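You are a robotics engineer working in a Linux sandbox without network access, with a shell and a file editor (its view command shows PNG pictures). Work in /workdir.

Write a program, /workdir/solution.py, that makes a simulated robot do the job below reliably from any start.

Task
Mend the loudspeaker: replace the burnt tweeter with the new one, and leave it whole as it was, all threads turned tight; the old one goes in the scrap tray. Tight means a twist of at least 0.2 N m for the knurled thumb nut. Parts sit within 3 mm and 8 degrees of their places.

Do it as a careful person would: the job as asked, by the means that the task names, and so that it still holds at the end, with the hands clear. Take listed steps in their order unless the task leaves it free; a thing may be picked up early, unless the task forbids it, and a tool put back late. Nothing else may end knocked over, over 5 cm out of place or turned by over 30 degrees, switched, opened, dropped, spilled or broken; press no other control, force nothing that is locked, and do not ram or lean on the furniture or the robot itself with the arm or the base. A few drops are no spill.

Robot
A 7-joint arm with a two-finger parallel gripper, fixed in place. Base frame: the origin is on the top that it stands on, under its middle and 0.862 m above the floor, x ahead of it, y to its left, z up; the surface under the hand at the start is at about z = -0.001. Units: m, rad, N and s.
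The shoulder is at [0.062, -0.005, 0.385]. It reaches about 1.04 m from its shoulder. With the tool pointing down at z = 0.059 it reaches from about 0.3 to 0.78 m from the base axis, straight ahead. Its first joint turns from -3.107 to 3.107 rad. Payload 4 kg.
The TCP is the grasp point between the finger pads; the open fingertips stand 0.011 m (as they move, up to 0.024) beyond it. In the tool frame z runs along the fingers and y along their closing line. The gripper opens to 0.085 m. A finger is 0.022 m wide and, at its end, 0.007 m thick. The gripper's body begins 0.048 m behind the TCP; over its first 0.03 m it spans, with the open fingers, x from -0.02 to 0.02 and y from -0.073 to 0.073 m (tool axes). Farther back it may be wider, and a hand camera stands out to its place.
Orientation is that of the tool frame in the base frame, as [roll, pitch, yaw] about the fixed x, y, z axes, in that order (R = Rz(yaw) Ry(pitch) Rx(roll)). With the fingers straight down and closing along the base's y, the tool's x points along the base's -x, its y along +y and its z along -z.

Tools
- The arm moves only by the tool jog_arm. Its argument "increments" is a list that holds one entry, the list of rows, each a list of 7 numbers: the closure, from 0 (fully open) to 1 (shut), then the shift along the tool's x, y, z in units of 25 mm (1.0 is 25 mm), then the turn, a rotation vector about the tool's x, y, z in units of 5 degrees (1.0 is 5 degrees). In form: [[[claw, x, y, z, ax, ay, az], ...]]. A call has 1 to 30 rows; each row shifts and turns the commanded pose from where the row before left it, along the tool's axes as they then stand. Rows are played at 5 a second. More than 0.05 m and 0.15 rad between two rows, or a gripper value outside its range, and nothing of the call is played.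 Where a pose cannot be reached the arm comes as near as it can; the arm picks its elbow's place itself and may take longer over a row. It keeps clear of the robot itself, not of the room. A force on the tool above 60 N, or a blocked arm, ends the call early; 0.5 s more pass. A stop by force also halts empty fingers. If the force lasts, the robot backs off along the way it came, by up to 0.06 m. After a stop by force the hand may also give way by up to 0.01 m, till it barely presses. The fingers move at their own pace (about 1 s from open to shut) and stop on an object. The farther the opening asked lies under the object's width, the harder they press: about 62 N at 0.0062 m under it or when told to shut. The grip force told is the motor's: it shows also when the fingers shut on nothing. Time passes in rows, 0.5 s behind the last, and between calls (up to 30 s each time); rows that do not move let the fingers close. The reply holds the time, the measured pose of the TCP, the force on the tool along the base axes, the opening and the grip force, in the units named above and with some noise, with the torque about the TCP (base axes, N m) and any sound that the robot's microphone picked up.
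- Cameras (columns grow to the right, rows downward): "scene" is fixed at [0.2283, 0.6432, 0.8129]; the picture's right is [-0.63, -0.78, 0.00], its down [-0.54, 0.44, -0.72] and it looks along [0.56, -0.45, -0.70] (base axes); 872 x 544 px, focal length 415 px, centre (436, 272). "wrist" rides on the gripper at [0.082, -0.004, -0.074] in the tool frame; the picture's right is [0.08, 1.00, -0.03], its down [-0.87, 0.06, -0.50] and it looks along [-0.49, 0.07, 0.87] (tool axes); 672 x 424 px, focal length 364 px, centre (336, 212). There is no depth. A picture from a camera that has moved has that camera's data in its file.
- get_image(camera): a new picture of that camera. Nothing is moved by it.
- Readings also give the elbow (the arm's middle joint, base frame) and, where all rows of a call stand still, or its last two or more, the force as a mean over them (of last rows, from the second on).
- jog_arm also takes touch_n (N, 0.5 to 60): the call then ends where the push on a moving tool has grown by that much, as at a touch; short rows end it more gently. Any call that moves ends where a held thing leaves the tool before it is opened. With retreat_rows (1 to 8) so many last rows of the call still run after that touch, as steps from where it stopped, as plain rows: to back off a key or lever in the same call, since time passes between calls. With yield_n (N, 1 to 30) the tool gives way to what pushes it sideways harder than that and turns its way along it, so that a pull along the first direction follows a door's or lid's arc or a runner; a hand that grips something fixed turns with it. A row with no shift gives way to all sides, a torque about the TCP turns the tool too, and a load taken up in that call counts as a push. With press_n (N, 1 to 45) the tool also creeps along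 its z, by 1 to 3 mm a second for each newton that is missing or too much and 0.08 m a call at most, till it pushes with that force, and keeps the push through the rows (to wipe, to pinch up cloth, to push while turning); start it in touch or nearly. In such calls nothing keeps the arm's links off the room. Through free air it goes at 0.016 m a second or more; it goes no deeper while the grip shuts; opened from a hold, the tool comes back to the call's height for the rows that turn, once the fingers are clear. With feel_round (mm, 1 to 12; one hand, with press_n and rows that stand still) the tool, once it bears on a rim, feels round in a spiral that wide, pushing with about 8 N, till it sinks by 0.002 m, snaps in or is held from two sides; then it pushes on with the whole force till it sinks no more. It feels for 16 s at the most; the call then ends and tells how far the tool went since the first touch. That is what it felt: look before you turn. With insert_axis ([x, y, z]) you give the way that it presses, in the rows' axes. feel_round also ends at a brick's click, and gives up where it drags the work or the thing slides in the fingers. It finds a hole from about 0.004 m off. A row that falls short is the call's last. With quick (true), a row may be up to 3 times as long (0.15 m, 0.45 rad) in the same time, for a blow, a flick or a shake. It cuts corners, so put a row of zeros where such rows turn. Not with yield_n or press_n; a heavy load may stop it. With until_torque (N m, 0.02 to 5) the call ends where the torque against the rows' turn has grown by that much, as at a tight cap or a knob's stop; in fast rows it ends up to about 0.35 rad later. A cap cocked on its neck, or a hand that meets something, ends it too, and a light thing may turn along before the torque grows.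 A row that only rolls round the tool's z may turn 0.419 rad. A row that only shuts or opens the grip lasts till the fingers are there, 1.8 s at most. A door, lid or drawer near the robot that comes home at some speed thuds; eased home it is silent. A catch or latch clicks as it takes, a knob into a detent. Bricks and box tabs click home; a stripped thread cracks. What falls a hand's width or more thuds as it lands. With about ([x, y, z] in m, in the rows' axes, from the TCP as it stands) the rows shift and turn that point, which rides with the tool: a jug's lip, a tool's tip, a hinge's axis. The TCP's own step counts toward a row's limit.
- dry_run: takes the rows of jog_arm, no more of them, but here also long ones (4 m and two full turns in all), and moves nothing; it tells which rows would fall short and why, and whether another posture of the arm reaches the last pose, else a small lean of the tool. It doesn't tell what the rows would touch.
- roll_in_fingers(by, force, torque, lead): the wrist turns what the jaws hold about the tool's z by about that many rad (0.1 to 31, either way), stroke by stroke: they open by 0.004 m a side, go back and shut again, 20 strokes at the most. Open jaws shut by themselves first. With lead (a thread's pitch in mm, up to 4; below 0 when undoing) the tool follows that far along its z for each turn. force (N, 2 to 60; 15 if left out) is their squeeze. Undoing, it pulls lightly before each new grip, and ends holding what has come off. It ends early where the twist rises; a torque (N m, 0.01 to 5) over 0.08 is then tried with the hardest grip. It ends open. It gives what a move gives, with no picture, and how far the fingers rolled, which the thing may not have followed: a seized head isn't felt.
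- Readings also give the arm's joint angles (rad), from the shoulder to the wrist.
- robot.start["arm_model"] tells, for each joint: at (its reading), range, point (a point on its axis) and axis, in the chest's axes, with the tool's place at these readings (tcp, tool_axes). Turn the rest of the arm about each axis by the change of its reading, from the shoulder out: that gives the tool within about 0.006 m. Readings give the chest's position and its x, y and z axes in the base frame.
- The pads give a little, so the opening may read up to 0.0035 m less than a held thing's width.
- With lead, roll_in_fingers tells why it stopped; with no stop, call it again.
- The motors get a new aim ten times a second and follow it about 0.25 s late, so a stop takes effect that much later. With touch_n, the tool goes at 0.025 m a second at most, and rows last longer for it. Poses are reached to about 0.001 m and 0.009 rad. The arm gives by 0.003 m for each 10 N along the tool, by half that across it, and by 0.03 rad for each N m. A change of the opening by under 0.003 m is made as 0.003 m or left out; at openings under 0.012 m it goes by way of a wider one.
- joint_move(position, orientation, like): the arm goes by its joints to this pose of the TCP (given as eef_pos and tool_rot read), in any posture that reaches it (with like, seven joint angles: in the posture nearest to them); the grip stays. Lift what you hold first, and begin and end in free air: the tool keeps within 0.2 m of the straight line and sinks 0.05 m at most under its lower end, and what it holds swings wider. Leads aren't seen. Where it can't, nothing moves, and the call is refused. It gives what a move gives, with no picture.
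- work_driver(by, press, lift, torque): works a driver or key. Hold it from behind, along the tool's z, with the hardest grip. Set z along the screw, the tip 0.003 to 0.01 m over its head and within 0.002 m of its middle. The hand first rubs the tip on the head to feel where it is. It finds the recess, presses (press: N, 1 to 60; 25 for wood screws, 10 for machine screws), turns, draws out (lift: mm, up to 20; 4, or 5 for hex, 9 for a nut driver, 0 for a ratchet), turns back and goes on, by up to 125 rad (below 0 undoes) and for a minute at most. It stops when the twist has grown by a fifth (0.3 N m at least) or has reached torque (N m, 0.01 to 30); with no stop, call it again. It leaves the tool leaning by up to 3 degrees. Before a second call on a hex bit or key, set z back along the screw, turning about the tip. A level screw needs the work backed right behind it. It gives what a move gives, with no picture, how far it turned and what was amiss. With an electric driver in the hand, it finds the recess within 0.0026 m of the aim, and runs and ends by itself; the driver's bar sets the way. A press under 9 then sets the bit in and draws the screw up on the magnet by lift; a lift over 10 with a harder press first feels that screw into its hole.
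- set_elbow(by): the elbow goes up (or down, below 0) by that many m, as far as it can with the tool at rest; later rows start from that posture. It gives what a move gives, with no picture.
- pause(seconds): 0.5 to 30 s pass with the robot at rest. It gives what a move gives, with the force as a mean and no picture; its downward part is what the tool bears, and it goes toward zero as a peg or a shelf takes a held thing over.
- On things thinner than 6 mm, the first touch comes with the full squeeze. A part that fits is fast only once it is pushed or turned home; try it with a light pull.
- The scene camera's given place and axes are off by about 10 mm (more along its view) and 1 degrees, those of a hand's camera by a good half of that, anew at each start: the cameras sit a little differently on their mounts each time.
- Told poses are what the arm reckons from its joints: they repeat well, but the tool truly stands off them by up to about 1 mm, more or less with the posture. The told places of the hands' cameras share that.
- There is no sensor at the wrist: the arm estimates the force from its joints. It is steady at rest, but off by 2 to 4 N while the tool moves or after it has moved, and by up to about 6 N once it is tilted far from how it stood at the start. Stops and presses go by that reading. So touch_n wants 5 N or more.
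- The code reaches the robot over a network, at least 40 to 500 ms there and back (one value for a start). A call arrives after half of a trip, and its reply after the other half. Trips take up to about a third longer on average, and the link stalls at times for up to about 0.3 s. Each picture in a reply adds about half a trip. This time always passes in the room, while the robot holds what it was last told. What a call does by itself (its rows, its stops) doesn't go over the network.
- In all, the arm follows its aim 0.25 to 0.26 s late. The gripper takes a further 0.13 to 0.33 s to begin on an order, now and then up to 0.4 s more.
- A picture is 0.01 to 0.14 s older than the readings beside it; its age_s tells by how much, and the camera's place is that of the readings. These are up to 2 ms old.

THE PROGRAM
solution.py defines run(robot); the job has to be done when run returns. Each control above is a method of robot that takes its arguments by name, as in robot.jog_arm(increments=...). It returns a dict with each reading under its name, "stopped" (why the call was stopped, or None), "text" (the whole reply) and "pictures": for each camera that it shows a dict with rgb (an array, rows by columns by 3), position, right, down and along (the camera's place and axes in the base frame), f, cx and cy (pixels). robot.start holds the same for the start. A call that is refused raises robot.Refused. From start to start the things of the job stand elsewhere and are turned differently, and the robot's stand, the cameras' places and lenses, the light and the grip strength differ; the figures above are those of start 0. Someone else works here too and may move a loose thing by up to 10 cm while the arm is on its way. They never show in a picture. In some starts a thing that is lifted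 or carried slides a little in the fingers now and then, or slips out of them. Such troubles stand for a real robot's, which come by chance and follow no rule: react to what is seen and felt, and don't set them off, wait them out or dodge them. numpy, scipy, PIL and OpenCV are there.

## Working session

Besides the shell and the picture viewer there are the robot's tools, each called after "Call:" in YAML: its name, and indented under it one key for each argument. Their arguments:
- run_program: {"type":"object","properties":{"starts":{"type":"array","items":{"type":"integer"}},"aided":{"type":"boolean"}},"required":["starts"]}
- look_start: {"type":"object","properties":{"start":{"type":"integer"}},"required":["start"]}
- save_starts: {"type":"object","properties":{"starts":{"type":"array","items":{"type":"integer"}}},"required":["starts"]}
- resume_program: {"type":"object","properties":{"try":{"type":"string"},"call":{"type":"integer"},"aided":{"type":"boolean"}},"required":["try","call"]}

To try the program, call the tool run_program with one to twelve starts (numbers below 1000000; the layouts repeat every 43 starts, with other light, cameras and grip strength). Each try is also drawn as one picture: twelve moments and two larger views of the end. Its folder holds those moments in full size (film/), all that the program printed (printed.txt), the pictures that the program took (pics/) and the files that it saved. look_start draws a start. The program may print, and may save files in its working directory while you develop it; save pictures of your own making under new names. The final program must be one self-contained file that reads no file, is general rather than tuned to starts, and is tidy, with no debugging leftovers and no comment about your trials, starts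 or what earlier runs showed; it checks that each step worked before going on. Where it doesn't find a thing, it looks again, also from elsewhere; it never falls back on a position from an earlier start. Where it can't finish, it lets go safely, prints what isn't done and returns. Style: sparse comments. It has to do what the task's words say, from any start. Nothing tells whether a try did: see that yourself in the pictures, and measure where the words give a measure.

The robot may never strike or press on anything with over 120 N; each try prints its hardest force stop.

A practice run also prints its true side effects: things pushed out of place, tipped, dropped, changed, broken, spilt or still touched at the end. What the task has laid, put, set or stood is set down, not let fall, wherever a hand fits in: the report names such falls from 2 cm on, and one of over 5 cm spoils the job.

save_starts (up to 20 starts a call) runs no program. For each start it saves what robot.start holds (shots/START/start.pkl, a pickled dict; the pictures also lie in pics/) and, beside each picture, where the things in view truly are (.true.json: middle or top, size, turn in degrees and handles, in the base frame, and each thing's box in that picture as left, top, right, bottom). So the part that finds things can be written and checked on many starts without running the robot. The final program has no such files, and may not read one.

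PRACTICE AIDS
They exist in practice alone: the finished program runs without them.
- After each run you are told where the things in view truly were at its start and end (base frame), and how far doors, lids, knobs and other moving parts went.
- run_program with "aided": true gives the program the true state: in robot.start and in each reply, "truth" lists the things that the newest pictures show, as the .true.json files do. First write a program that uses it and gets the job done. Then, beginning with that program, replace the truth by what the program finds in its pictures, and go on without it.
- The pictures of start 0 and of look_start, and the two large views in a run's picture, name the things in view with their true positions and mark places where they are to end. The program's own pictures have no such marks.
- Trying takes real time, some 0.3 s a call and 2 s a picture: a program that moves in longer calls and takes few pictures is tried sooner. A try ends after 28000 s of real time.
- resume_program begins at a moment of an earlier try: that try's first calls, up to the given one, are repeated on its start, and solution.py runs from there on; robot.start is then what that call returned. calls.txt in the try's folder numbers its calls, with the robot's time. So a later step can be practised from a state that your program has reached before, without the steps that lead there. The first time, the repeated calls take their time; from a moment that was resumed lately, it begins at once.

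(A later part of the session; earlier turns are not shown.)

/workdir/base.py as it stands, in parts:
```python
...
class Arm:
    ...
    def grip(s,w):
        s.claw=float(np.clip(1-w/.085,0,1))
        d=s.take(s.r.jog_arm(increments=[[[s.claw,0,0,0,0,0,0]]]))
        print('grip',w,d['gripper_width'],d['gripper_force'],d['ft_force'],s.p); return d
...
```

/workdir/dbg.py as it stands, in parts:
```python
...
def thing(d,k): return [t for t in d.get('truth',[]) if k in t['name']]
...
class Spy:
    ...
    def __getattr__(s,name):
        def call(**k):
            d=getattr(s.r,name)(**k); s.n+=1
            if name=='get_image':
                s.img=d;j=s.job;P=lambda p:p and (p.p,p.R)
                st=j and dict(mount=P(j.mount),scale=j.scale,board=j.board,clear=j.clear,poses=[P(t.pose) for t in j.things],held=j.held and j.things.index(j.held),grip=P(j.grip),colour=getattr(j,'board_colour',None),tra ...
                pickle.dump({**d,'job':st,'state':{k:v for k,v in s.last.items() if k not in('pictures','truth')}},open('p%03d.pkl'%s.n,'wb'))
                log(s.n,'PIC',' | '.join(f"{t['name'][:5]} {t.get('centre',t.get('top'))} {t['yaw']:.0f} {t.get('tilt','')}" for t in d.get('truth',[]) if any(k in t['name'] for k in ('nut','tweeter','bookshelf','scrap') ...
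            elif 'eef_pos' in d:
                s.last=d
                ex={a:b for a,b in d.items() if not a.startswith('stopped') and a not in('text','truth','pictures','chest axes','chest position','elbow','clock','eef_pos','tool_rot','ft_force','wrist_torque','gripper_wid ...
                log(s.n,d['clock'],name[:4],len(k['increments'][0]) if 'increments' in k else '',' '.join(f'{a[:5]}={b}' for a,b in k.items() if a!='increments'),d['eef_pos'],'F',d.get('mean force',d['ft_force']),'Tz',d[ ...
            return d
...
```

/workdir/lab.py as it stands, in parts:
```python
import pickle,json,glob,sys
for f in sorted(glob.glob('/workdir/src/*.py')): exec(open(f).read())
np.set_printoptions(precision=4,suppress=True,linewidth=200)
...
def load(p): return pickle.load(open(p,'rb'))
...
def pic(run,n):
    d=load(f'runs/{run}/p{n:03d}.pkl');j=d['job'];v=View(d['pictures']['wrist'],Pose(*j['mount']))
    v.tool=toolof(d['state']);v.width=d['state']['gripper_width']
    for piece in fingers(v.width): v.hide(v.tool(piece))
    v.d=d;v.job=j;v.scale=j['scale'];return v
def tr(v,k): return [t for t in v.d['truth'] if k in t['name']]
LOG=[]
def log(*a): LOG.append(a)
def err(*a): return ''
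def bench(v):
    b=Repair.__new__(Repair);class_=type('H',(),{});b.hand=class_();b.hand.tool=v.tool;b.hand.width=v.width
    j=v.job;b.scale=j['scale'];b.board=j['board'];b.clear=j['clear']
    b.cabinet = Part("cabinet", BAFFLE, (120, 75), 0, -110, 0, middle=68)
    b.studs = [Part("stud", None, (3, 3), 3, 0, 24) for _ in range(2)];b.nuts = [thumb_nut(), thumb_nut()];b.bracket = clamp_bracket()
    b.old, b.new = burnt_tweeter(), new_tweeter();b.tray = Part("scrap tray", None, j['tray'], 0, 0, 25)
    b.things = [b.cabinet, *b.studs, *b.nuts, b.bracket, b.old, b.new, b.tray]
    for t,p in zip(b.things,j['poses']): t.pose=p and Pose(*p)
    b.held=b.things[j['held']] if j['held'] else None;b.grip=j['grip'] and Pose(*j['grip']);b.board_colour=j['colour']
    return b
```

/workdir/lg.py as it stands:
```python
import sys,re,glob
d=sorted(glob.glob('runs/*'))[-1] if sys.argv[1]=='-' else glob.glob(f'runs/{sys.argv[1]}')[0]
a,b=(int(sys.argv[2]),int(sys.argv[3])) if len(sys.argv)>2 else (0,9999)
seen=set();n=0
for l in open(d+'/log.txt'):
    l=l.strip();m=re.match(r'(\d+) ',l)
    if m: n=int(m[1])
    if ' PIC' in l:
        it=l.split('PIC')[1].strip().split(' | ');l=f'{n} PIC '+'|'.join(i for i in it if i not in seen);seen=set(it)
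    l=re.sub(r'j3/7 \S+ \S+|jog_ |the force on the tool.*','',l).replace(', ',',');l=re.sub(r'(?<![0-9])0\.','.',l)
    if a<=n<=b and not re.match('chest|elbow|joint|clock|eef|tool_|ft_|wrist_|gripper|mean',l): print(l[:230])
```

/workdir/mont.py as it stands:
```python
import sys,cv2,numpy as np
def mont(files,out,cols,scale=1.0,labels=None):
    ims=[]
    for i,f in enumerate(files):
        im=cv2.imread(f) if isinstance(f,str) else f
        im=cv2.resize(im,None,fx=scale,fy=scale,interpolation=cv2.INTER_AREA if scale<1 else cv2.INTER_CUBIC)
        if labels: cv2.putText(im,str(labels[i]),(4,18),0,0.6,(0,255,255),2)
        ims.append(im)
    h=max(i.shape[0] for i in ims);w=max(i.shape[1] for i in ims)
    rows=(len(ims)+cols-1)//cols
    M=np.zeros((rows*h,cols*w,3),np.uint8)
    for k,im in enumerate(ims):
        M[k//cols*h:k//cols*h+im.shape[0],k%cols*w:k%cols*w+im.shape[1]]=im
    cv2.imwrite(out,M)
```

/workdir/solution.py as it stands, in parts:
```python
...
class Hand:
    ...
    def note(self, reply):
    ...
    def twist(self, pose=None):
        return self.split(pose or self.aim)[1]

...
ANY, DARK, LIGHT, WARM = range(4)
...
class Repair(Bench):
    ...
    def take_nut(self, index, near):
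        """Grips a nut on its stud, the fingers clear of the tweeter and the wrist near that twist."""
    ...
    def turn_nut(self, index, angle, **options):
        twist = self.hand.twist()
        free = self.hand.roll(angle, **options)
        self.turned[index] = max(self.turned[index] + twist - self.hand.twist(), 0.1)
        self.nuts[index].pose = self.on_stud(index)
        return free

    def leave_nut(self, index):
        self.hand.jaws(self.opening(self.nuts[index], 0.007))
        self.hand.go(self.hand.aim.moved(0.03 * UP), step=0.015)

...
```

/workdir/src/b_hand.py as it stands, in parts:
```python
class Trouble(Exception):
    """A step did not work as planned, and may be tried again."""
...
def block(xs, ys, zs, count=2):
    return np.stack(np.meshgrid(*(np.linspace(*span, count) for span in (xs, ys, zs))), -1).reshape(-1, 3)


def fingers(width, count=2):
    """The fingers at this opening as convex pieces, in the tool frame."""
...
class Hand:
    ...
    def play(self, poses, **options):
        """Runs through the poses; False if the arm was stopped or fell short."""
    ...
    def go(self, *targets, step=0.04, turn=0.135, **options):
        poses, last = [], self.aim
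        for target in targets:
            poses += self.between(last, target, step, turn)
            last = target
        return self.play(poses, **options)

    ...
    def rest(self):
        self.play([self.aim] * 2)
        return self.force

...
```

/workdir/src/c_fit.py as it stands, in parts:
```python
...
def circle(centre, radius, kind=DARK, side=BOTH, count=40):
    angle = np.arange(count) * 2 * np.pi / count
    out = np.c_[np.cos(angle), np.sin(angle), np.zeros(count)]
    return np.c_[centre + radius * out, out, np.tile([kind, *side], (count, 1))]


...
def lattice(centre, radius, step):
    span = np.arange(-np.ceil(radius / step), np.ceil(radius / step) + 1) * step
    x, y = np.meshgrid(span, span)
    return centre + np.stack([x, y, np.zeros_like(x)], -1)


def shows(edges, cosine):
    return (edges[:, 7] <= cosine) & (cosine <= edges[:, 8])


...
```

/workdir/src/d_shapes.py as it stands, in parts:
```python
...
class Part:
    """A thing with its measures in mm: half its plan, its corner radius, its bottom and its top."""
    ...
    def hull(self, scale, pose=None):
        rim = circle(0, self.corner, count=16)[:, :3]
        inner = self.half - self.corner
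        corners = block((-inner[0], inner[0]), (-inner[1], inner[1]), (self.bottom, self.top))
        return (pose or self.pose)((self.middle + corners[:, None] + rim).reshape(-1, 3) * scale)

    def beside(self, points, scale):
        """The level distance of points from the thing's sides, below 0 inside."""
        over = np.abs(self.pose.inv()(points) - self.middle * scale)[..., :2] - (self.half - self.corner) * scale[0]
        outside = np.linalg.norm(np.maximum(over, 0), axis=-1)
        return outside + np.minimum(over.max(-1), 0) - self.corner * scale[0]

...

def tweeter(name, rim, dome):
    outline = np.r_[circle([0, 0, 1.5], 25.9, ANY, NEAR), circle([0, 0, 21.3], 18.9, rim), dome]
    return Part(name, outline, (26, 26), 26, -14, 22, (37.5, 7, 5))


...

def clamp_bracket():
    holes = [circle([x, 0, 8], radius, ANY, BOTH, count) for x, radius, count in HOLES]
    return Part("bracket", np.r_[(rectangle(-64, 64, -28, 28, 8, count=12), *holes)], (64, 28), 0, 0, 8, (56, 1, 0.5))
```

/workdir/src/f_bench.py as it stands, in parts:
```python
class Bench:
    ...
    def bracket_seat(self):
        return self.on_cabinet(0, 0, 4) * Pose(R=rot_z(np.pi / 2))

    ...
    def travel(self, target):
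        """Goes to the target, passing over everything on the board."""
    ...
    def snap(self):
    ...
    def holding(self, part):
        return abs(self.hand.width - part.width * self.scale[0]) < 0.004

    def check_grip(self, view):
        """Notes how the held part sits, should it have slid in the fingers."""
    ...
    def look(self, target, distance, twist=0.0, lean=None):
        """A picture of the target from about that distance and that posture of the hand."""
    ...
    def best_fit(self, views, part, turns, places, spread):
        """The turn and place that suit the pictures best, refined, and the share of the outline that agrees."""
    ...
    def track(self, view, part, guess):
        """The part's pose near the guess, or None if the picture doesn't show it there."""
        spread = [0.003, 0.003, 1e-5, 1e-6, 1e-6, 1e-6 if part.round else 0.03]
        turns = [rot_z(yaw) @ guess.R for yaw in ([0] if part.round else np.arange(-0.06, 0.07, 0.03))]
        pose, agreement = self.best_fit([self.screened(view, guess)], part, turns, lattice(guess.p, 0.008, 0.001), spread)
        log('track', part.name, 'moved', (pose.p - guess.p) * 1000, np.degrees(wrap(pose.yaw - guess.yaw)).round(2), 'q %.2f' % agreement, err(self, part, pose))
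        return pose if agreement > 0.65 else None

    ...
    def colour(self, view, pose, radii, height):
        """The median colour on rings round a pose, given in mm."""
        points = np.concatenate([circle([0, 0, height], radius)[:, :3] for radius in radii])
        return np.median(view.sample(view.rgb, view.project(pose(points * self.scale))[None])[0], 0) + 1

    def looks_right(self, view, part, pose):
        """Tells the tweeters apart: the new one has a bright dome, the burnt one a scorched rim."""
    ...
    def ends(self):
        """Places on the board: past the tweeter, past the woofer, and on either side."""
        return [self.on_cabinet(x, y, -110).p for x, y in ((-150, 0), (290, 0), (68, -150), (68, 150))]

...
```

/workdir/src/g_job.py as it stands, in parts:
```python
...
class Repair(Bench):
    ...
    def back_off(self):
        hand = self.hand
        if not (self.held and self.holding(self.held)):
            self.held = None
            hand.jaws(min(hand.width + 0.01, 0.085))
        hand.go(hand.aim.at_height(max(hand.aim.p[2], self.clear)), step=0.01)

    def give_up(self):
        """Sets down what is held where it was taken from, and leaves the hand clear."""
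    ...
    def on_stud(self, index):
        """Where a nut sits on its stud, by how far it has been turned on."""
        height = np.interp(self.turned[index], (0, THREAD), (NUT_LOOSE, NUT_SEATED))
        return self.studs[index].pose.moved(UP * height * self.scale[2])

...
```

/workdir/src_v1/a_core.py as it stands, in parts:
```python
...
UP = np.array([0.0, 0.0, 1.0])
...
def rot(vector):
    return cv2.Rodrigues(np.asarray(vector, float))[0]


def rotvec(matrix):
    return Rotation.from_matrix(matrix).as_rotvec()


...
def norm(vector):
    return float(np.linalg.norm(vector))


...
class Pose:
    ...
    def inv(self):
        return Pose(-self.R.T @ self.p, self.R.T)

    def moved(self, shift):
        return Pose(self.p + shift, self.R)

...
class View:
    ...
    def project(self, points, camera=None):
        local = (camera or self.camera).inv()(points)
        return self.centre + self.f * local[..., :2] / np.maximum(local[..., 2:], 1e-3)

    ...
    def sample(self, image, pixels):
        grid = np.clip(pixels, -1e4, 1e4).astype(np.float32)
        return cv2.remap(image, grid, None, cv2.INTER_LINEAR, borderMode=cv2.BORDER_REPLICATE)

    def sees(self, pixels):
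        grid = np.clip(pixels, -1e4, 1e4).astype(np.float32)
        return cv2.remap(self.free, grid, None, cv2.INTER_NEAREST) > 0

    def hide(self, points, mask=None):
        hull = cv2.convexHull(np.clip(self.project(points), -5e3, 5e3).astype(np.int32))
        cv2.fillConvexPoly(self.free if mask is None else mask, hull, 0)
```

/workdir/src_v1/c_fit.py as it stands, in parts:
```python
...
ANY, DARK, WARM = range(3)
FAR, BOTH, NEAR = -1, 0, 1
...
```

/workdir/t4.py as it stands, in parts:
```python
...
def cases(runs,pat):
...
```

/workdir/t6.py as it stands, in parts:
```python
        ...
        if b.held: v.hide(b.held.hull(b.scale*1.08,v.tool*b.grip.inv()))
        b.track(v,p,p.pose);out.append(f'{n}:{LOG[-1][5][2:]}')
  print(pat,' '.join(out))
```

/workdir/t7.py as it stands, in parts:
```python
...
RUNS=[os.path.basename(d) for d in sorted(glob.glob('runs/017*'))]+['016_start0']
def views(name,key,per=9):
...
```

```bash
cd /workdir && python3 - <<'E'
import json,glob,numpy as np,collections
np.set_printoptions(precision=0,suppress=True,linewidth=200)
D=collections.defaultdict(list)
for s in range(43):
    T=[]
    for f in glob.glob(f'shots/{s}/pics/*.true.json'):
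        j=json.load(open(f));T+= j if isinstance(j,list) else j.get('things',j.get('truth',[]))
    g=lambda k:[t for t in T if k in t['name']]
    if not g('burnt') or not g('bookshelf'): continue
    c=g('bookshelf')[0];o=np.array([t for t in g('burnt') if 'goal' not in t['name']][0]['centre']);x=np.array(c.get('centre',c.get('top')))-o;x[2]=0;x/=np.linalg.norm(x);y=np.cross([0,0,1],x)
    for t in T+[{'name':'shoulder','centre':[.06,0,0]}]:
        p=np.array(t.get('centre',t.get('top')))
        D[t['name']].append([(p-o)@x,(p-o)@y,p[2],*(list(t.get('size',[]))+[0,0,0])[:3]])
for k,v in D.items():
    v=np.array(v)*1000;print(k[:28].ljust(28),len(v),'min',v.min(0)[:3],'max',v.max(0)[:3],'|y|min %.0f'%abs(v[:,1]).min(),'size',v[:,3:].max(0))
E
```

```text
bookshelf loudspeaker cabine 86 min [60. -0. 60.] max [78.  0. 78.] |y|min 0 size [274. 171. 142.]
new tweeter                  86 min [-217. -131.   16.] max [13. 88. 27.] |y|min 1 size [59. 59. 39.]
tweeter clamp bracket        86 min [  0.  -1. 106.] max [  0.   0. 131.] |y|min 0 size [ 64. 146.   9.]
knurled thumb nut            172 min [ -1. -56. 116.] max [  1.  56. 144.] |y|min 43 size [30. 30. 15.]
burnt tweeter                86 min [  0.   0. 102.] max [  0.   0. 127.] |y|min 0 size [59. 59. 39.]
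scrap tray                   82 min [ 247. -149.    3.] max [350.  41.  16.] |y|min 0 size [ 96. 110.  23.]
power valve                  146 min [-283. -325.   21.] max [ 14. -91.  32.] |y|min 91 size [23. 23. 67.]
compact disc                 50 min [ -78. -291.   -9.] max [  97. -167.    1.] |y|min 167 size [127. 125.   1.]
repair board                 24 min [ 47. -24.  -5.] max [94. 41.  4.] |y|min 3 size [609. 260.  10.]
carbon record brush          34 min [  53. -266.    6.] max [ 225. -152.   18.] |y|min 152 size [121.  31.  40.]
loudspeaker leaflet          40 min [  16. -483.  129.] max [ 263. -392.  158.] |y|min 392 size [430. 124. 318.]
velvet record pad            22 min [  78. -363.    9.] max [ 260. -286.   18.] |y|min 286 size [121.  31.  40.]
remote stop key              14 min [ 168. -260.   10.] max [ 275. -200.   20.] |y|min 200 size [0. 0. 0.]
remote pause key             10 min [ 189. -275.   11.] max [ 286. -215.   20.] |y|min 215 size [0. 0. 0.]
shoulder                     43 min [-625. -249.    0.] max [641. 159.   0.] |y|min 5 size [0. 0. 0.]
valve tester test key        20 min [-422. -371.   64.] max [-258. -226.   79.] |y|min 226 size [0. 0. 0.]
valve tester power switch    6 min [-497. -367.   76.] max [-376. -261.   90.] |y|min 261 size [0. 0. 0.]
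valve tester                 14 min [-404. -400.   61.] max [-240. -271.   72.] |y|min 271 size [267. 182. 150.]
record washer suction lips   6 min [ 369. -427.  163.] max [ 406. -366.  179.] |y|min 366 size [0. 0. 0.]
record washer suction arm    6 min [ 366. -501.  172.] max [ 399. -435.  189.] |y|min 435 size [0. 0. 0.]
remote next key              8 min [ 218. -269.   11.] max [ 297. -183.   17.] |y|min 183 size [0. 0. 0.]
remote track three key       6 min [ 239. -279.   11.] max [ 258. -207.   17.] |y|min 207 size [0. 0. 0.]
remote play key              4 min [ 216. -286.   11.] max [ 221. -253.   17.] |y|min 253 size [0. 0. 0.]
remote track two key         4 min [ 241. -295.   11.] max [ 244. -246.   17.] |y|min 246 size [0. 0. 0.]
remote track six key         2 min [ 261. -225.   11.] max [ 261. -225.   11.] |y|min 225 size [0. 0. 0.]
valve tester cord            18 min [-225. -535.    9.] max [ -15. -460.   17.] |y|min 460 size [0. 0. 0.]
remote open key              4 min [ 193. -290.   15.] max [ 297. -230.   16.] |y|min 230 size [0. 0. 0.]
remote back key              2 min [ 211. -302.   17.] max [ 211. -302.   17.] |y|min 302 size [0. 0. 0.]
remote track one key         4 min [ 235. -312.   11.] max [ 268. -266.   17.] |y|min 266 size [0. 0. 0.]
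record washer suction switch 2 min [ 469. -209.   76.] max [ 469. -209.   76.] |y|min 209 size [0. 0. 0.]
record                       2 min [ 608. -413.  168.] max [ 608. -413.  168.] |y|min 413 size [316. 316.   2.]
remote track seven key       2 min [ 318. -253.   11.] max [ 318. -253.   11.] |y|min 253 size [0. 0. 0.]
record washer platter        2 min [ 608. -413.  159.] max [ 608. -413.  159.] |y|min 413 size [0. 0. 0.]
remote track four key        2 min [ 293. -260.   11.] max [ 293. -260.   11.] |y|min 260 size [0. 0. 0.]
remote track eight key       2 min [ 313. -237.   11.] max [ 313. -237.   11.] |y|min 237 size [0. 0. 0.]
valve tester plug            2 min [-146. -677.   52.] max [-146. -677.   52.] |y|min 677 size [38. 38. 54.]
```

```bash
cd /workdir && python3 sm.py 017 | cut -c1-420; grep -B4 -A3 "feel_" runs/017_start*/log.txt | grep -v PIC | sed 's/runs.017_//; s/.log.txt//; s/j3.7 [^ ]* [^ ]*//' | cut -c1-260 | head -50
```

```text
== 5 1038s 550c F44 [end] put 0.3 0.4 -1.0 -1.0 1.4 -0.9 0.2 0.1 | pull 3 2 | tw 0:33/0.09 1:33/-0.04 0:37/0.26 1:37/0.20 0:40/0.32 1:39/0.45 0:42/0.39
    214:SLID; 550:brackq0.68
== 7 95s 72c F0 [finding the new tweeter] put | pull | tw
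== 8 1261s 685c F96 [end] put -1.0 -0.3 -2.2 0.1 -2.3 1.9 -0.7 0.7 31.4 0.7 | pull 5 2 2 | tw 0:33/-0.00 1:34/-0.02 0:38/-0.02 1:38/-0.06 0:43/0.42 1:41/0.59 0:43/0.59
    162:brackq0.57; 162:bracket is not where it was set down; 177:SLID; 200:burntq0.71; 219:brackq0.59; 238:SLIP; 238:TROUBLE a move was cut short (stopped in row; 243:brackq0.12; 456:feelX; 458:thumb nut did not go down into place; 465:feel; 685:brackq0.69
== 9 1399s 818c F58 [tightening the thumb nuts] put -1.0 -1.2 0.0 -0.4 -0.1 0.4 1.2 1.3 | pull 17 17 1 20 20 5 2 | tw 0:33/0.03 1:34/-0.03 0:38/-0.01 1:39/-0.04 0:42/-0.04 1:43/-0.04 0:47/0.03 1:49/0.23 0:52/0.36 1:55/0.25 0:58/0.26 1:56/0.14 0:63/0.14 1:62/0.28 0:68/0.15 1:67/0.30
    214:burntq0.72
== 10 836s 509c F68 [end] put 0.2 -0.4 0.0 0.5 0.0 -0.4 -0.4 0.0 | pull 2 1 | tw 0:32/-0.00 1:33/0.04 0:36/0.07 1:37/0.55 0:37/0.62 1:38/0.61
    169:burntq0.63; 169:burnt tweeter is not where it was set down; 175:burntq0.53; 187:burntq0.63; 199:burntq0.63; 209:burnt tweeter does not stay in place; 215:burntq0.66; 234:brackq0.14; 503:brackq0.68; 505:brackq0.56; 507:brackq0.62
== 11 968s 557c F62 [end] put 0.7 0.7 -0.5 0.7 0.0 -1.0 1.3 1.7 | pull 18 18 1 17 20 2 | tw 0:34/-0.09 1:35/0.10 0:39/-0.06 1:40/0.12 0:44/0.04 1:45/-0.03 0:48/0.61 1:46/0.56 0:48/0.65
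    94:SLID; 168:SLID; 209:burntq0.69; 235:SLID; 303:feel; 551:brackq0.57; 553:brackq0.53; 555:brackq0.66
== 12 116s 72c F0 [finding the new tweeter] put | pull | tw
== 13 126s 108c F0 [finding the new tweeter] put | pull | tw
== 23 1619s 1033c F40 [tightening the thumb nuts] put -1.1 -0.4 -1.8 -0.7 -2.2 -0.7 0.7 0.8 | pull 2 15 2 | tw 0:33/0.03 1:33/-0.07 0:38/-0.03 1:37/-0.03 0:41/0.10 1:42/0.29 0:47/0.28 1:47/0.36 0:52/0.24 1:53/0.28 0:55/0.15 1:55/0.23 0:60/0.23 1:60/0.22 0:65/0.23 1:62/0.46
    31:reach; 31:TROUBLE a move was cut short (out of reach); 48:reach; 48:TROUBLE a move was cut short (out of reach); 99:reach; 99:TROUBLE a move was cut short (out of reach); 140:reach; 140:TROUBLE a move was cut short (out of reach); 157:reach; 157:TROUBLE a move was cut short (out of reach); 160:RESYNC [0.0014,-0.0004,-0.0034]; 175:reach; 175:TROUBLE a move was cut short (out of reach); 192:reach; 192:TROUBLE a 
== 28 382s 185c F99 [taking the bracket off] put -0.5 -0.2 | pull -1 1 | tw
    141:TROUBLE there is no room to lay the bracket ; 147:TROUBLE there is no room to lay the bracket ; 153:TROUBLE there is no room to lay the bracket ; 159:TROUBLE there is no room to lay the bracket ; 165:TROUBLE there is no room to lay the bracket ; 171:TROUBLE there is no room to lay the bracket ; 177:TROUBLE there is no room to lay the bracket 
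start11-track cabinet moved [-0.048,-0.057,-0.0003] 0.08 q 1.00 ERR -0.5 -0.8 -0.1 yaw -0.0
start11-300 564.1 jog_ 1  [0.228, -0.4072, 0.1735] F [0.3, 0.1, 1.3] Tz -0.08 w 0.0296 62.3   
start11-301 566.2 jog_ 11 touch=5 [0.2285, -0.408, 0.1658] F [0.3, 0.4, 0.6] Tz -0.13 w 0.0296 61.8  stopped in row 8: the force on the tool changed by as much as was aske 
start11-302 567.4 jog_ 7 touch=5 [0.2286, -0.408, 0.1658] F [0.6, 0.4, 0.4] Tz -0.1 w 0.0296 62.2  stopped in row 3: the force on the tool changed by as much as was aske 
start11:303 574.9 jog_ 3 press=8 feel_=3 [0.2287, -0.4069, 0.1608] F [0.12, -0.36, 7.44] Tz -0.07 w 0.0296 62.2  stopped in row 3: it sank and bears again, or is held from two sides;  {'the tool went since the first touch': [0.0002, 0.0009, -0.0051]}
start11-put thumb nut [0.1,0.8,1.7]
start11-304 576.1 jog_ 1  [0.2287, -0.4069, 0.1607] F [0.29, -0.5, 0.5] Tz -0.09 w 0.044 0.0   
start11-305 577.7 jog_ 5  [0.2287, -0.407, 0.2062] F [0.3, -0.8, -0.7] Tz -0.11 w 0.044 0.0   
--
start8-track cabinet moved [-0.655,-0.651,-0.] 0.59 q 0.96 ERR -0.6 0.9 1.7 yaw 0.3
start8-453 871.1 jog_ 1  [0.5546, -0.0131, 0.1564] F [-0.2, 0.7, 0.8] Tz 0.07 w 0.0252 95.0   
start8-454 873.2 jog_ 10 touch=5 [0.5556, -0.0122, 0.1498] F [0.5, 1.4, 0.6] Tz -0.1 w 0.0252 94.5  stopped in row 7: the force on the tool changed by as much as was aske 
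start8-455 874.6 jog_ 7 touch=5 [0.5556, -0.0124, 0.15] F [-0.2, 0.4, 1.7] Tz -0.04 w 0.0252 94.7  stopped in row 3: the force on the tool changed by as much as was aske 
start8:456 892.4 jog_ 3 press=8 feel_=3 [0.5552, -0.0111, 0.1442] F [-1.33, -0.03, 8.0] Tz -0.12 w 0.0252 95.0   {'the tool went since the first touch': [-0.0001, 0.0005, -0.0002]}
start8-457 893.9 jog_ 4  [0.5532, -0.0091, 0.1754] F [0.0, -0.8, -0.3] Tz 0.0 w 0.0252 95.1   
start8-458 895.0 jog_ 2  [0.5531, -0.0092, 0.175] F [-0.04, -0.79, -0.39] Tz 0.01 w 0.0252 95.2   
start8-put thumb nut [-2.9,4.,31.4]
--
start8-track cabinet moved [-0.395,0.278,-0.] -0.12 q 0.91 ERR -1.0 0.0 1.7 yaw 0.2
start8-462 898.5 jog_ 1  [0.5559, -0.0131, 0.1565] F [-1.5, 0.0, 0.1] Tz 0.05 w 0.0252 95.1   
start8-463 900.4 jog_ 10 touch=5 [0.556, -0.0119, 0.15] F [-0.3, -0.4, 1.1] Tz 0.03 w 0.0252 94.7  stopped in row 6: the force on the tool changed by as much as was aske 
start8-464 901.7 jog_ 7 touch=5 [0.5559, -0.0122, 0.15] F [-0.1, -0.5, 1.4] Tz 0.03 w 0.0252 94.7  stopped in row 3: the force on the tool changed by as much as was aske 
start8:465 905.8 jog_ 3 press=8 feel_=3 [0.5551, -0.0114, 0.1443] F [-1.74, 1.24, 7.99] Tz 0.1 w 0.0252 94.6  stopped in row 3: it sank and bears again, or is held from two sides;  {'the tool went since the first touch': [-0.0008, 0.001, -0.0056]}
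start8-put thumb nut [-0.4,1.5,0.7]
start8-466 907.4 jog_ 1  [0.5551, -0.0114, 0.1442] F [-0.28, -0.04, 2.02] Tz 0.12 w 0.0396 0.5   
start8-467 909.0 jog_ 5  [0.5549, -0.0114, 0.1896] F [0.0, 1.1, 1.0] Tz -0.06 w 0.0396 0.0   
```

```bash
cd /workdir && python3 - <<'E'
import re
def sub(f,a,b,n=1):
    s=open(f).read();assert s.count(a)==n,(f,a,s.count(a));open(f,'w').write(s.replace(a,b))
f='src/d_shapes.py'
s=open(f).read();i=s.index('def tweeter(');j=s.index('def clamp_bracket')
s=s[:i]+'''def tweeter(name, *face):
    """The face is given as rings: radius, height, kind of edge, and the side on which it shows."""
    rings = [(25.9, 0.5, ANY, NEAR), (25.9, 3, ANY, (-0.3, 0)), (18.4, 21.6, ANY, (-1, -0.4)), *face]
    outline = np.concatenate([circle([0, 0, height], radius, *edge) for radius, height, *edge in rings])
    return Part(name, outline, (26, 26), 26, -14, 22, (37.5, 7, 5))


def burnt_tweeter():
    rim = (19.35, 20.5, WARM, (-0.3, 1)), (16.45, 21.8, DARK, (0.1, 1))
    return tweeter("burnt tweeter", *rim, (9.95, 17.85, ANY, (-1, 0.5)))


def new_tweeter():
    dome = (11.9, 16.5, LIGHT, (-0.5, 0.45)), (11.2, 17.4, LIGHT, (-1, -0.5))
    return tweeter("new tweeter", (19, 21, ANY, (0.3, 1)), *dome)


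'''+s[j:]
open(f,'w').write(s)
E
cat > t8.py <<'E'
from t7 import *
for name,k in (('new',7),('burnt',6)):
    out={}
    for v,p,sc,r,n in views(name,name+' t',30):
        b=bench(v);part=b.things[k]
        if b.held is part:
            b.check_grip(v);a=LOG[-1] if LOG[-1][0]=='inhand' else LOG[-2]
            out.setdefault(r,[]).append(f"{n}:H{a[4].replace(' ','/')}"+('!' if LOG[-1][0]=='SLID' else ''))
        else:
            q=b.track(v,part,p.moved([.002,-.002,0]));out.setdefault(r,[]).append(f"{n}:{LOG[-1][5][2:]}"+('(%.1f)'%(1000*norm(q.p-p.p)) if q and norm(q.p-p.p)>.002 else ''))
    for r,o in out.items(): print(name,r[9:],' '.join(o).replace('0.','.'))
E
python3 t8.py
```

```text
new 10 24:.86 219:.90 226:H.92/.96 232:.94
new 11 24:.89 213:.90 220:H.69/.86! 226:.86
new 12 24:.87 38:.82 52:.89
new 13 24:.91 56:.91 88:.93
new 23 24:.89 41:.91 58:.90 72:.91 86:.91 109:.90 123:.91 137:.90 150:.88 168:.93 185:.89 202:.91 216:.94 374:.88 381:H.52/.91! 388:.85(2.1)
new 28 26:.77
new 5 24:.91 44:.93 193:.93 200:H.94/.92 205:.94
new 7 24:.85 38:.91 58:.91
new 8 204:.83 211:H.89/.96 217:.94
new 9 24:.94 218:.94 225:H.96/.92 230:.96
new 0 22:.93 189:.90 197:.93 199:.83 205:H.88/.86 207:H.89/.91 217:H.89/.92 223:H.92/.91 232:.97
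burnt 10 157:.91 164:H.83/.91 169:.84 175:.79 185:.86 187:.84 197:.85 199:.79 209:.86 215:.83
burnt 11 197:.88 204:H.92/.94 209:.84
burnt 23 358:.89 365:H.79/.80 370:.75
burnt 5 177:.93 184:H.94/.95 189:.90
burnt 8 188:.87 195:H.88/.93 200:.89
burnt 9 202:.90 209:H.92/.93 214:.86
burnt 0 172:.84 178:H.88/.94 182:H.87/.92 187:.82
```

```bash
cd /workdir && python3 - <<'E'
from t4 import *
for r,n in (('017_start11',220),('017_start23',381),('017_start10',226),('017_start8',211)):
    v=pic(r,n);b=bench(v);c=np.array(tr(v,'new t')[0]['centre']);g=b.grip;b.check_grip(v)
    a=[l for l in LOG if l[0]=='inhand'][-1]
    print(r,a[2].round(1),a[3].round(1),'before',(((v.tool*g.inv())([0,0,.004])-c)*1000).round(1),'after',(((v.tool*b.grip.inv())([0,0,.004])-c)*1000).round(1),tr(v,'new t')[0].get('tilt'),np.degrees((v.tool*b.grip.inv()).tilt))
E
python3 lg.py 017_start23 374 388 | cut -c1-170
```

```text
017_start11 [-0.6 -0.3 -0.4] [-0.6 -4.1  0. ] before [ 0.5 -1.5  0.1] after [-0.2 -0.9 -0.3] 0 4.338491750762621
017_start23 [-0.1 -0.1 -5.1] [-0.4 -5.8 -0.1] before [ 1.2 -1.1  1.5] after [ 1.2 -1.6 -3.5] 0 5.701402752102045
017_start10 [-1.3 -0.1 -1. ] [-0.2  0.3  0. ] before [ 0.1 -0.3  0.8] after [ 0.1 -0.3  0.8] 0 0.12811621607528262
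017_start8 [-2.1  0.2 -2.7] [-0.2  0.   0. ] before [1.2 0.8 3.2] after [1.2 0.8 3.2] 0 0.22918266135451207
374 PIC scrap [.039,.315,.01] 88
track new tweeter moved [-.138,.388,-.] .0 q .66 ERR .6 -1.0 1.4
375 659.6 1  [.2002,.7913,.0964] F [1.11,.21,-1.54] Tz .19 w .0532 .0 
376 660.4 1  [.2006,.7934,.0779] F [1.3,1.2,-.1] Tz .17 w .0532 .0 
377 663.7 13 touch=8 [.2,.7922,.0516] F [.5,.0,-.7] Tz .06 w .0532 .1 
378 665.6 1  [.2001,.7922,.0519] F [.61,-.02,-.84] Tz .09 w .0392 38.2 
379 667.6 7 touch=12 [.2006,.7922,.0779] F [.2,-1.0,-4.4] Tz .03 w .0392 37.8 
380 670.8 12  [.1807,.5782,.177] F [.3,-.4,-2.9] Tz .15 w .0392 38.0 
381 PIC new t [.181,.588,.149] -61 0|scrap [.039,.315,.01] 88 |scrap [.039,.315,.019] 88 0
inhand new tweeter [-.1,-.,-5.2] [-.5,-4.6,.] .53 .75 ERR 1.2 -1.1 1.4
SLID
382 672.1 2  [.1815,.5813,.1821] F [.1,-.5,-3.4] Tz .09 w .0392 38.5 
383 PIC new t [.181,.589,.153] -61 5
inhand new tweeter [-.021,.557,.963] [.147,1.236,-.005] .78 .79 ERR 1.2 -1.8 -3.3 tilt 5
track cabinet moved [1.062,.19,-.] -.45 q .97 ERR .4 -.4 .5 yaw -.7
384 673.2 1  [.1826,.5816,.1707] F [-1.3,-.5,-2.7] Tz .02 w .0392 37.3 
385 676.7 13 touch=5 [.1826,.5811,.1489] F [-.3,-1.5,-3.2] Tz .02 w .0392 37.9  stopped in row 13: 
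put new tweeter [.5,-.8,-2.2]
386 678.1 1  [.1826,.5811,.149] F [.01,-.99,-2.31] Tz -.03 w .0532 .0 
387 679.8 5  [.183,.5815,.1941] F [-.5,-.1,-1.2] Tz -.01 w .0532 .0 
388 PIC new t [.182,.59,.119] -63 0
track new tweeter moved [-.119,1.247,.] .0 q .69 ERR 1.3 -1.6 -.2
STEP fitting the bracket
grip bracket .0456 lean .0
```

```bash
cd /workdir && cat > ed.py <<'E'
def sub(f,a,b,n=1):
    f='/workdir/src/'+{'a':'a_core','b':'b_hand','c':'c_fit','d':'d_shapes','e':'e_calib','f':'f_bench','g':'g_job'}[f]+'.py'
    s=open(f).read();assert s.count(a)==n,(f,a,s.count(a));open(f,'w').write(s.replace(a,b))
E
python3 - <<'E'
from ed import sub
# reach
sub('b','self.span = (0.26,','self.span = (0.28,')
sub('b','''        """Feels for a hole under the held thing; if there is none, the hand rises again."""
        if self.play([self.aim] * 3, press_n=8, feel_round=3):
            # The press has shifted the controller's aim, which shows only in free air.
            self.go(self.aim.moved(0.035 * UP), step=0.01)
            self.rest()
            self.aim = self.tool
''','''        """Feels for a hole under the held thing."""
        if self.play([self.aim] * 3, press_n=8, feel_round=3):
            # The press has shifted the controller's aim; a stop by touch sets it back to the tool's pose.
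            self.aim = self.tool
            self.go(self.aim.moved(-0.008 * UP), step=0.002, touch_n=3)
''')
sub('f','''        self.travel(min(options, key=lambda option: option[0])[1])
        return self.snap()
''','''        try:
            self.travel(min(options, key=lambda option: option[0])[1])
        except Trouble:
            if hand.stopped:
                raise
        return self.snap()
''')
sub('f','''                    if score > 0.45 and side * self.cabinet.beside(place, self.scale) > 0:
''','''                    distance = self.cabinet.beside(place, self.scale)
                    near = distance < 0.29 and abs(self.cabinet.pose.inv()(place)[1]) < 0.24
                    if score > 0.45 and near and side * distance > 0:
''')
# board colour
sub('f','''        self.board_colour = self.colour(self.snap(), self.new.pose, (36, 42, 48), self.new.bottom)
        log('board', self.board, self.scale * 1000, self.board_colour)
''','''        log('board', self.board, self.scale * 1000)

    def sample_board(self):
        view = self.look(self.ends()[0], 0.3)
        view.hide(self.cabinet.hull(self.scale))
        patch = block((-180, -75), (-70, 70), (-110, -110), 12)
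        pixels = view.project(self.cabinet.pose(patch * self.scale))[None]
        colours = view.sample(view.rgb, pixels)[view.sees(pixels)]
        if not len(colours):
            raise Trouble("the board is hidden")
        self.board_colour = np.median(colours, 0) + 1
        log('colour', len(colours), self.board_colour)
''')
sub('f','''            lookouts.insert(0, self.tray.pose.p)
''','''            lookouts.insert(0, self.tray.pose.p)
        else:
            self.sample_board()
''')
# in-hand reference
sub('f','''        self.grip = None
''','''        self.grip = None
        self.seen_grip = None
''')
sub('f','''        """Notes how the held part sits, should it have slid in the fingers."""
        part, tool = self.held, self.hand.tool
        if not self.holding(part):
            raise Trouble(f"the {part.name} slipped out")
        expected = tool * self.grip.inv()
        turns = [expected.R @ rot([0, pitch, 0]) for pitch in np.arange(-0.36, 0.37, 0.12)]
        places = expected(lattice(0, 0.01, 0.001)[..., [0, 2, 1]])
        spread = [0.001, 0.001, 0.001, 0.005, 0.02, 0.01]
        _, before = self.best_fit([view], part, [expected.R], expected.p, np.multiply(spread, 0.3))
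        pose, after = self.best_fit([view], part, turns, places, np.multiply(spread, 3))
        slide = expected.inv() * pose
        log('inhand', part.name, slide.p * 1000, np.degrees(rotvec(slide.R)), '%.2f %.2f' % (before, after), err(self, part, expected))
        if after > max(before + 0.1, 0.6):
            log('SLID')
            self.grip = pose.inv() * tool
''','''        """Corrects the grip, should the held part have slid since it was last seen."""
        part, tool = self.held, self.hand.tool
        if not self.holding(part):
            raise Trouble(f"the {part.name} slipped out")
        expected = tool * self.seen_grip.inv()
        turns = [expected.R @ rot([0, pitch, 0]) for pitch in np.arange(-0.36, 0.37, 0.12)]
        places = expected(lattice(0, 0.01, 0.001)[..., [0, 2, 1]])
        _, before = self.best_fit([view], part, [expected.R], expected.p, IN_FINGERS / 10)
        pose, after = self.best_fit([view], part, turns, places, IN_FINGERS)
        log('inhand', part.name, (expected.inv() * pose).p * 1000, np.degrees(rotvec(expected.R.T @ pose.R)), '%.2f %.2f' % (before, after), err(self, part, tool * self.grip.inv()))
        if after > max(before + 0.1, 0.6):
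            log('SLID')
            seen = pose.inv() * tool
            self.grip, self.seen_grip = self.grip * self.seen_grip.inv() * seen, seen
''')
sub('f','''    def check_grip(self, view):
''','''    def note_grip(self, part, pose):
        """Notes the tool's pose on a part just gripped, and how that looks to the camera."""
        seen, agreement = self.best_fit([self.snap()], part, [pose.R], pose.p, IN_FINGERS)
        log('gripped', part.name, (pose.inv() * seen).p * 1000, np.degrees(rotvec(pose.R.T @ seen.R)), '%.2f' % agreement, err(self, part, pose))
        self.grip = pose.inv() * self.hand.tool
        self.seen_grip = seen.inv() * self.hand.tool if agreement > 0.6 else self.grip

    def check_grip(self, view):
''')
sub('f','''

class Bench:''','''

# How far a part may be off in the fingers: three shifts and three turns.
IN_FINGERS = np.array([0.003, 0.003, 0.003, 0.015, 0.06, 0.03])


class Bench:''')
sub('g','''        self.grip = Pose(hand.tool(offset * [1, 0, 1]), frame.R).inv() * hand.tool
''','''        self.note_grip(part, Pose(hand.tool(offset * [1, 0, 1]), frame.R))
''')
sub('f','''        spread = [0.003, 0.003, 1e-5, 1e-6, 1e-6, 1e-6 if part.round else 0.03]
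''','''        spread = [0.003, 0.003, 0.002 if part is self.bracket else 1e-5, 1e-6, 1e-6, 1e-6 if part.round else 0.03]
''')
sub('g','''        if not pose or norm(pose.p - part.pose.p) > 0.004:''','''        if not pose or norm((pose.p - part.pose.p)[:2]) > 0.004:''')
sub('g','''        for _ in range(3):
            height = self.hand.tool.p[2]
            self.hand.go(target, step=0.002, touch_n=force)
''','''        for touch in (force, 10, 10):
            height = self.hand.tool.p[2]
            self.hand.go(target, step=0.002, touch_n=touch)
''')
sub('g','''    def give_up(self):''','''    def put_back(self):''')
sub('g','job.give_up()','job.put_back()')
sub('g','''        for _ in range(7):
            try:
                return action(*arguments)
            except Trouble as trouble:
                log('TROUBLE', trouble)
                self.back_off()
''','''        for recover in (self.back_off, self.back_off, self.put_back) * 3:
            try:
                return action(*arguments)
            except Trouble as trouble:
                log('TROUBLE', trouble)
                recover()
''')
sub('g','''            seats = (self.bracket_seat(), self.on_stud(0), self.on_stud(1))
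            poses = [self.track(view, part, seat) for part, seat in zip((self.bracket, *self.nuts), seats)]
            in_place = all(pose and norm(pose.p - seat.p) < 0.003 for pose, seat in zip(poses, seats))
            if in_place and self.looks_right(view, self.new, self.cabinet.pose):
                return
''','''            whole = self.looks_right(view, self.new, self.cabinet.pose)
            view.hide(self.new.hull(self.scale * 0.85))
            for part, seat in zip((*self.nuts, self.bracket), (self.on_stud(0), self.on_stud(1), self.bracket_seat())):
                pose = self.track(view, part, seat)
                whole = whole and pose and norm((pose.p - seat.p)[:2]) < 0.003
                view.hide(part.hull(self.scale, seat))
            if whole:
                return self.hand.go(self.hand.aim.moved(0.06 * UP))
''')
E
python3 - <<'E'
from t4 import *
from t7 import RUNS
for r in RUNS:
    out=[]
    for _,n in sorted(set(cases([r],'track bracket'))):
        v=pic(r,n);b=bench(v);p=b.bracket
        if b.held: continue
        last=n>480 and p.pose.p[2]>.08 and min(t.pose.p[2] for t in b.nuts)>b.cabinet.pose.p[2]+.008
        if last:
            v.hide(b.new.hull(b.scale*.85))
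            for t in b.nuts: v.hide(t.hull(b.scale))
        q=b.track(v,p,p.pose);t=tr(v,'bracket')
        out.append(f"{n}{'E'*last}:{LOG[-1][5][2:]}"+(str(((q([0,0,.004])-t[0]['centre'])*1000).round(1)).replace(' ',',').replace(',,',',') if q and t else ''))
    print(r[9:],*out)
E
```

```text
Traceback (most recent call last):
  File "<stdin>", line 13, in <module>
TypeError: can't multiply sequence by non-int of type 'numpy.bool'
```

```bash
cd /workdir && sed -i "s/;b.board_colour=j\['colour'\]/;b.seen_grip=Pose(*j['seen']) if j.get('seen') else b.grip;b.board_colour=j['colour']/" lab.py && sed -i "s/grip=P(j.grip),/grip=P(j.grip),seen=P(j.seen_grip),/" dbg.py && python3 - <<'E'
from t4 import *
from t7 import RUNS
for r in RUNS:
    out=[]
    for _,n in sorted(set(cases([r],'track bracket'))):
        v=pic(r,n);b=bench(v);p=b.bracket
        if b.held: continue
        last=bool(n>480 and p.pose.p[2]>.08 and min(t.pose.p[2] for t in b.nuts)>b.cabinet.pose.p[2]+.008)
        if last:
            v.hide(b.new.hull(b.scale*.85))
            for t in b.nuts: v.hide(t.hull(b.scale))
        q=b.track(v,p,p.pose);t=tr(v,'bracket')
        out.append(f"{n}{'E'*last}:{LOG[-1][5][3:]}"+('(%.1f,%.1f,%.1f)'%tuple((q([0,0,.004])-t[0]['centre'])*1000) if q and t else ''))
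    print(r[9:],*out)
E
```

```text
10 141:.86(-0.4,-0.3,0.1) 153:.00(0.1,-0.7,-0.3) 234:.15 246:.88(-0.3,-0.0,-0.6) 258:.84(-0.1,-0.5,-0.2) 503E:.89(2.2,-5.4,-0.3) 505E:.90(0.7,-2.9,-0.0) 507E:.74(0.8,-1.8,0.7)
11 181:.86(-0.6,-0.4,0.4) 193:.00(-0.6,0.2,-0.5) 228:.00(-0.8,0.2,-0.7) 242:.81(-0.7,-0.3,0.5) 551E:.83(-4.6,-5.7,-0.2) 553E:.89(-3.5,-4.1,-0.6) 555E:.00(3.4,4.4,-0.2)
12
13
23 342:.88(0.3,-1.4,-1.0) 354:.00(0.6,-0.8,-1.1) 390:.00(0.4,-0.8,-0.9) 404:.90(0.6,-1.1,-0.6)
28
5 161:.78(0.7,-0.6,0.2) 173:.00(-0.1,-0.7,0.4) 207:.00(-0.1,-1.0,0.5) 221:.82(-0.2,-1.2,-0.3) 550E:.74(3.1,-3.5,0.2)
7
8 150:.81(0.5,-0.1,0.7) 162:.00(0.2,0.4,0.7) 170:.99(-0.2,0.4,0.8) 184:.00(-1.0,0.3,1.1) 219:.99(-0.6,0.6,0.8) 231:.96(-0.6,0.7,0.4) 243:.12 383:.94(0.2,-0.5,-0.1) 395:.84(-0.2,0.3,0.5) 685E:.92(-0.9,-0.8,2.9)
9 186:.90(-0.6,0.2,0.4) 198:.96(-0.3,-0.7,0.7) 232:.96(-0.4,-0.8,0.5) 244:.88(0.0,-0.0,0.2)
0 157:.38 170:.37 234:.30 247:.40 457:.38
```

```bash
cd /workdir && python3 - <<'E'
from ed import sub
sub('g','''                pose = self.track(view, part, seat)
                whole = whole and pose and norm((pose.p - seat.p)[:2]) < 0.003
''','''                whole = whole and self.track(view, part, seat)
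''')
E
cat > exp6.py <<'E'

def trial(job):
    hand=job.hand;nut=job.nuts[0]
    def yaw(tag):
        job.leave_nut(0);job.snap()
        T=thing(job.robot.img,'thumb nut');t=min(T,key=lambda t:norm(t['centre']-job.on_stud(0).p));c=thing(job.robot.img,'bookshelf')[0]
        print(tag,'yaw %.1f'%(t['yaw']-c['yaw']),c['centre'],c['yaw'])
    def slow(tag):
        job.take_nut(0,0.8);tw=[]
        for _ in range(12):
            job.turn_nut(0,.07);tw.append(hand.torque[2])
        print(tag,np.array(tw),job.robot.last['gripper_force'],hand.width);yaw(tag)
    def fast(tag,turn):
        job.take_nut(0,0.8);a=hand.twist()
        job.turn_nut(0,1.6,turn=turn,until_torque=0.8)
        print(tag,round(a-hand.twist(),2),hand.torque[2],bool(hand.stopped));yaw(tag)
    fast('pre',.2);fast('pre',.2)
    slow('slow3.5')
    nut.tips,nut.ledge=1.5,0.5
    slow('slow1.5')
    fast('mid1.5',.2)
    fast('fast1.5',.41)
    job.take_nut(0,0.8)
    r=job.robot.roll_in_fingers(by=2,force=60,torque=0.3,lead=0.5);hand.note(r);hand.aim=hand.tool
    print(r['text'][-330:]);yaw('rif')
def STEPS(job,steps): return [steps[0],('trial',trial,job)]
E
cat src/*.py dbg.py exp6.py > solution.py
```

```text
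(no output)
```

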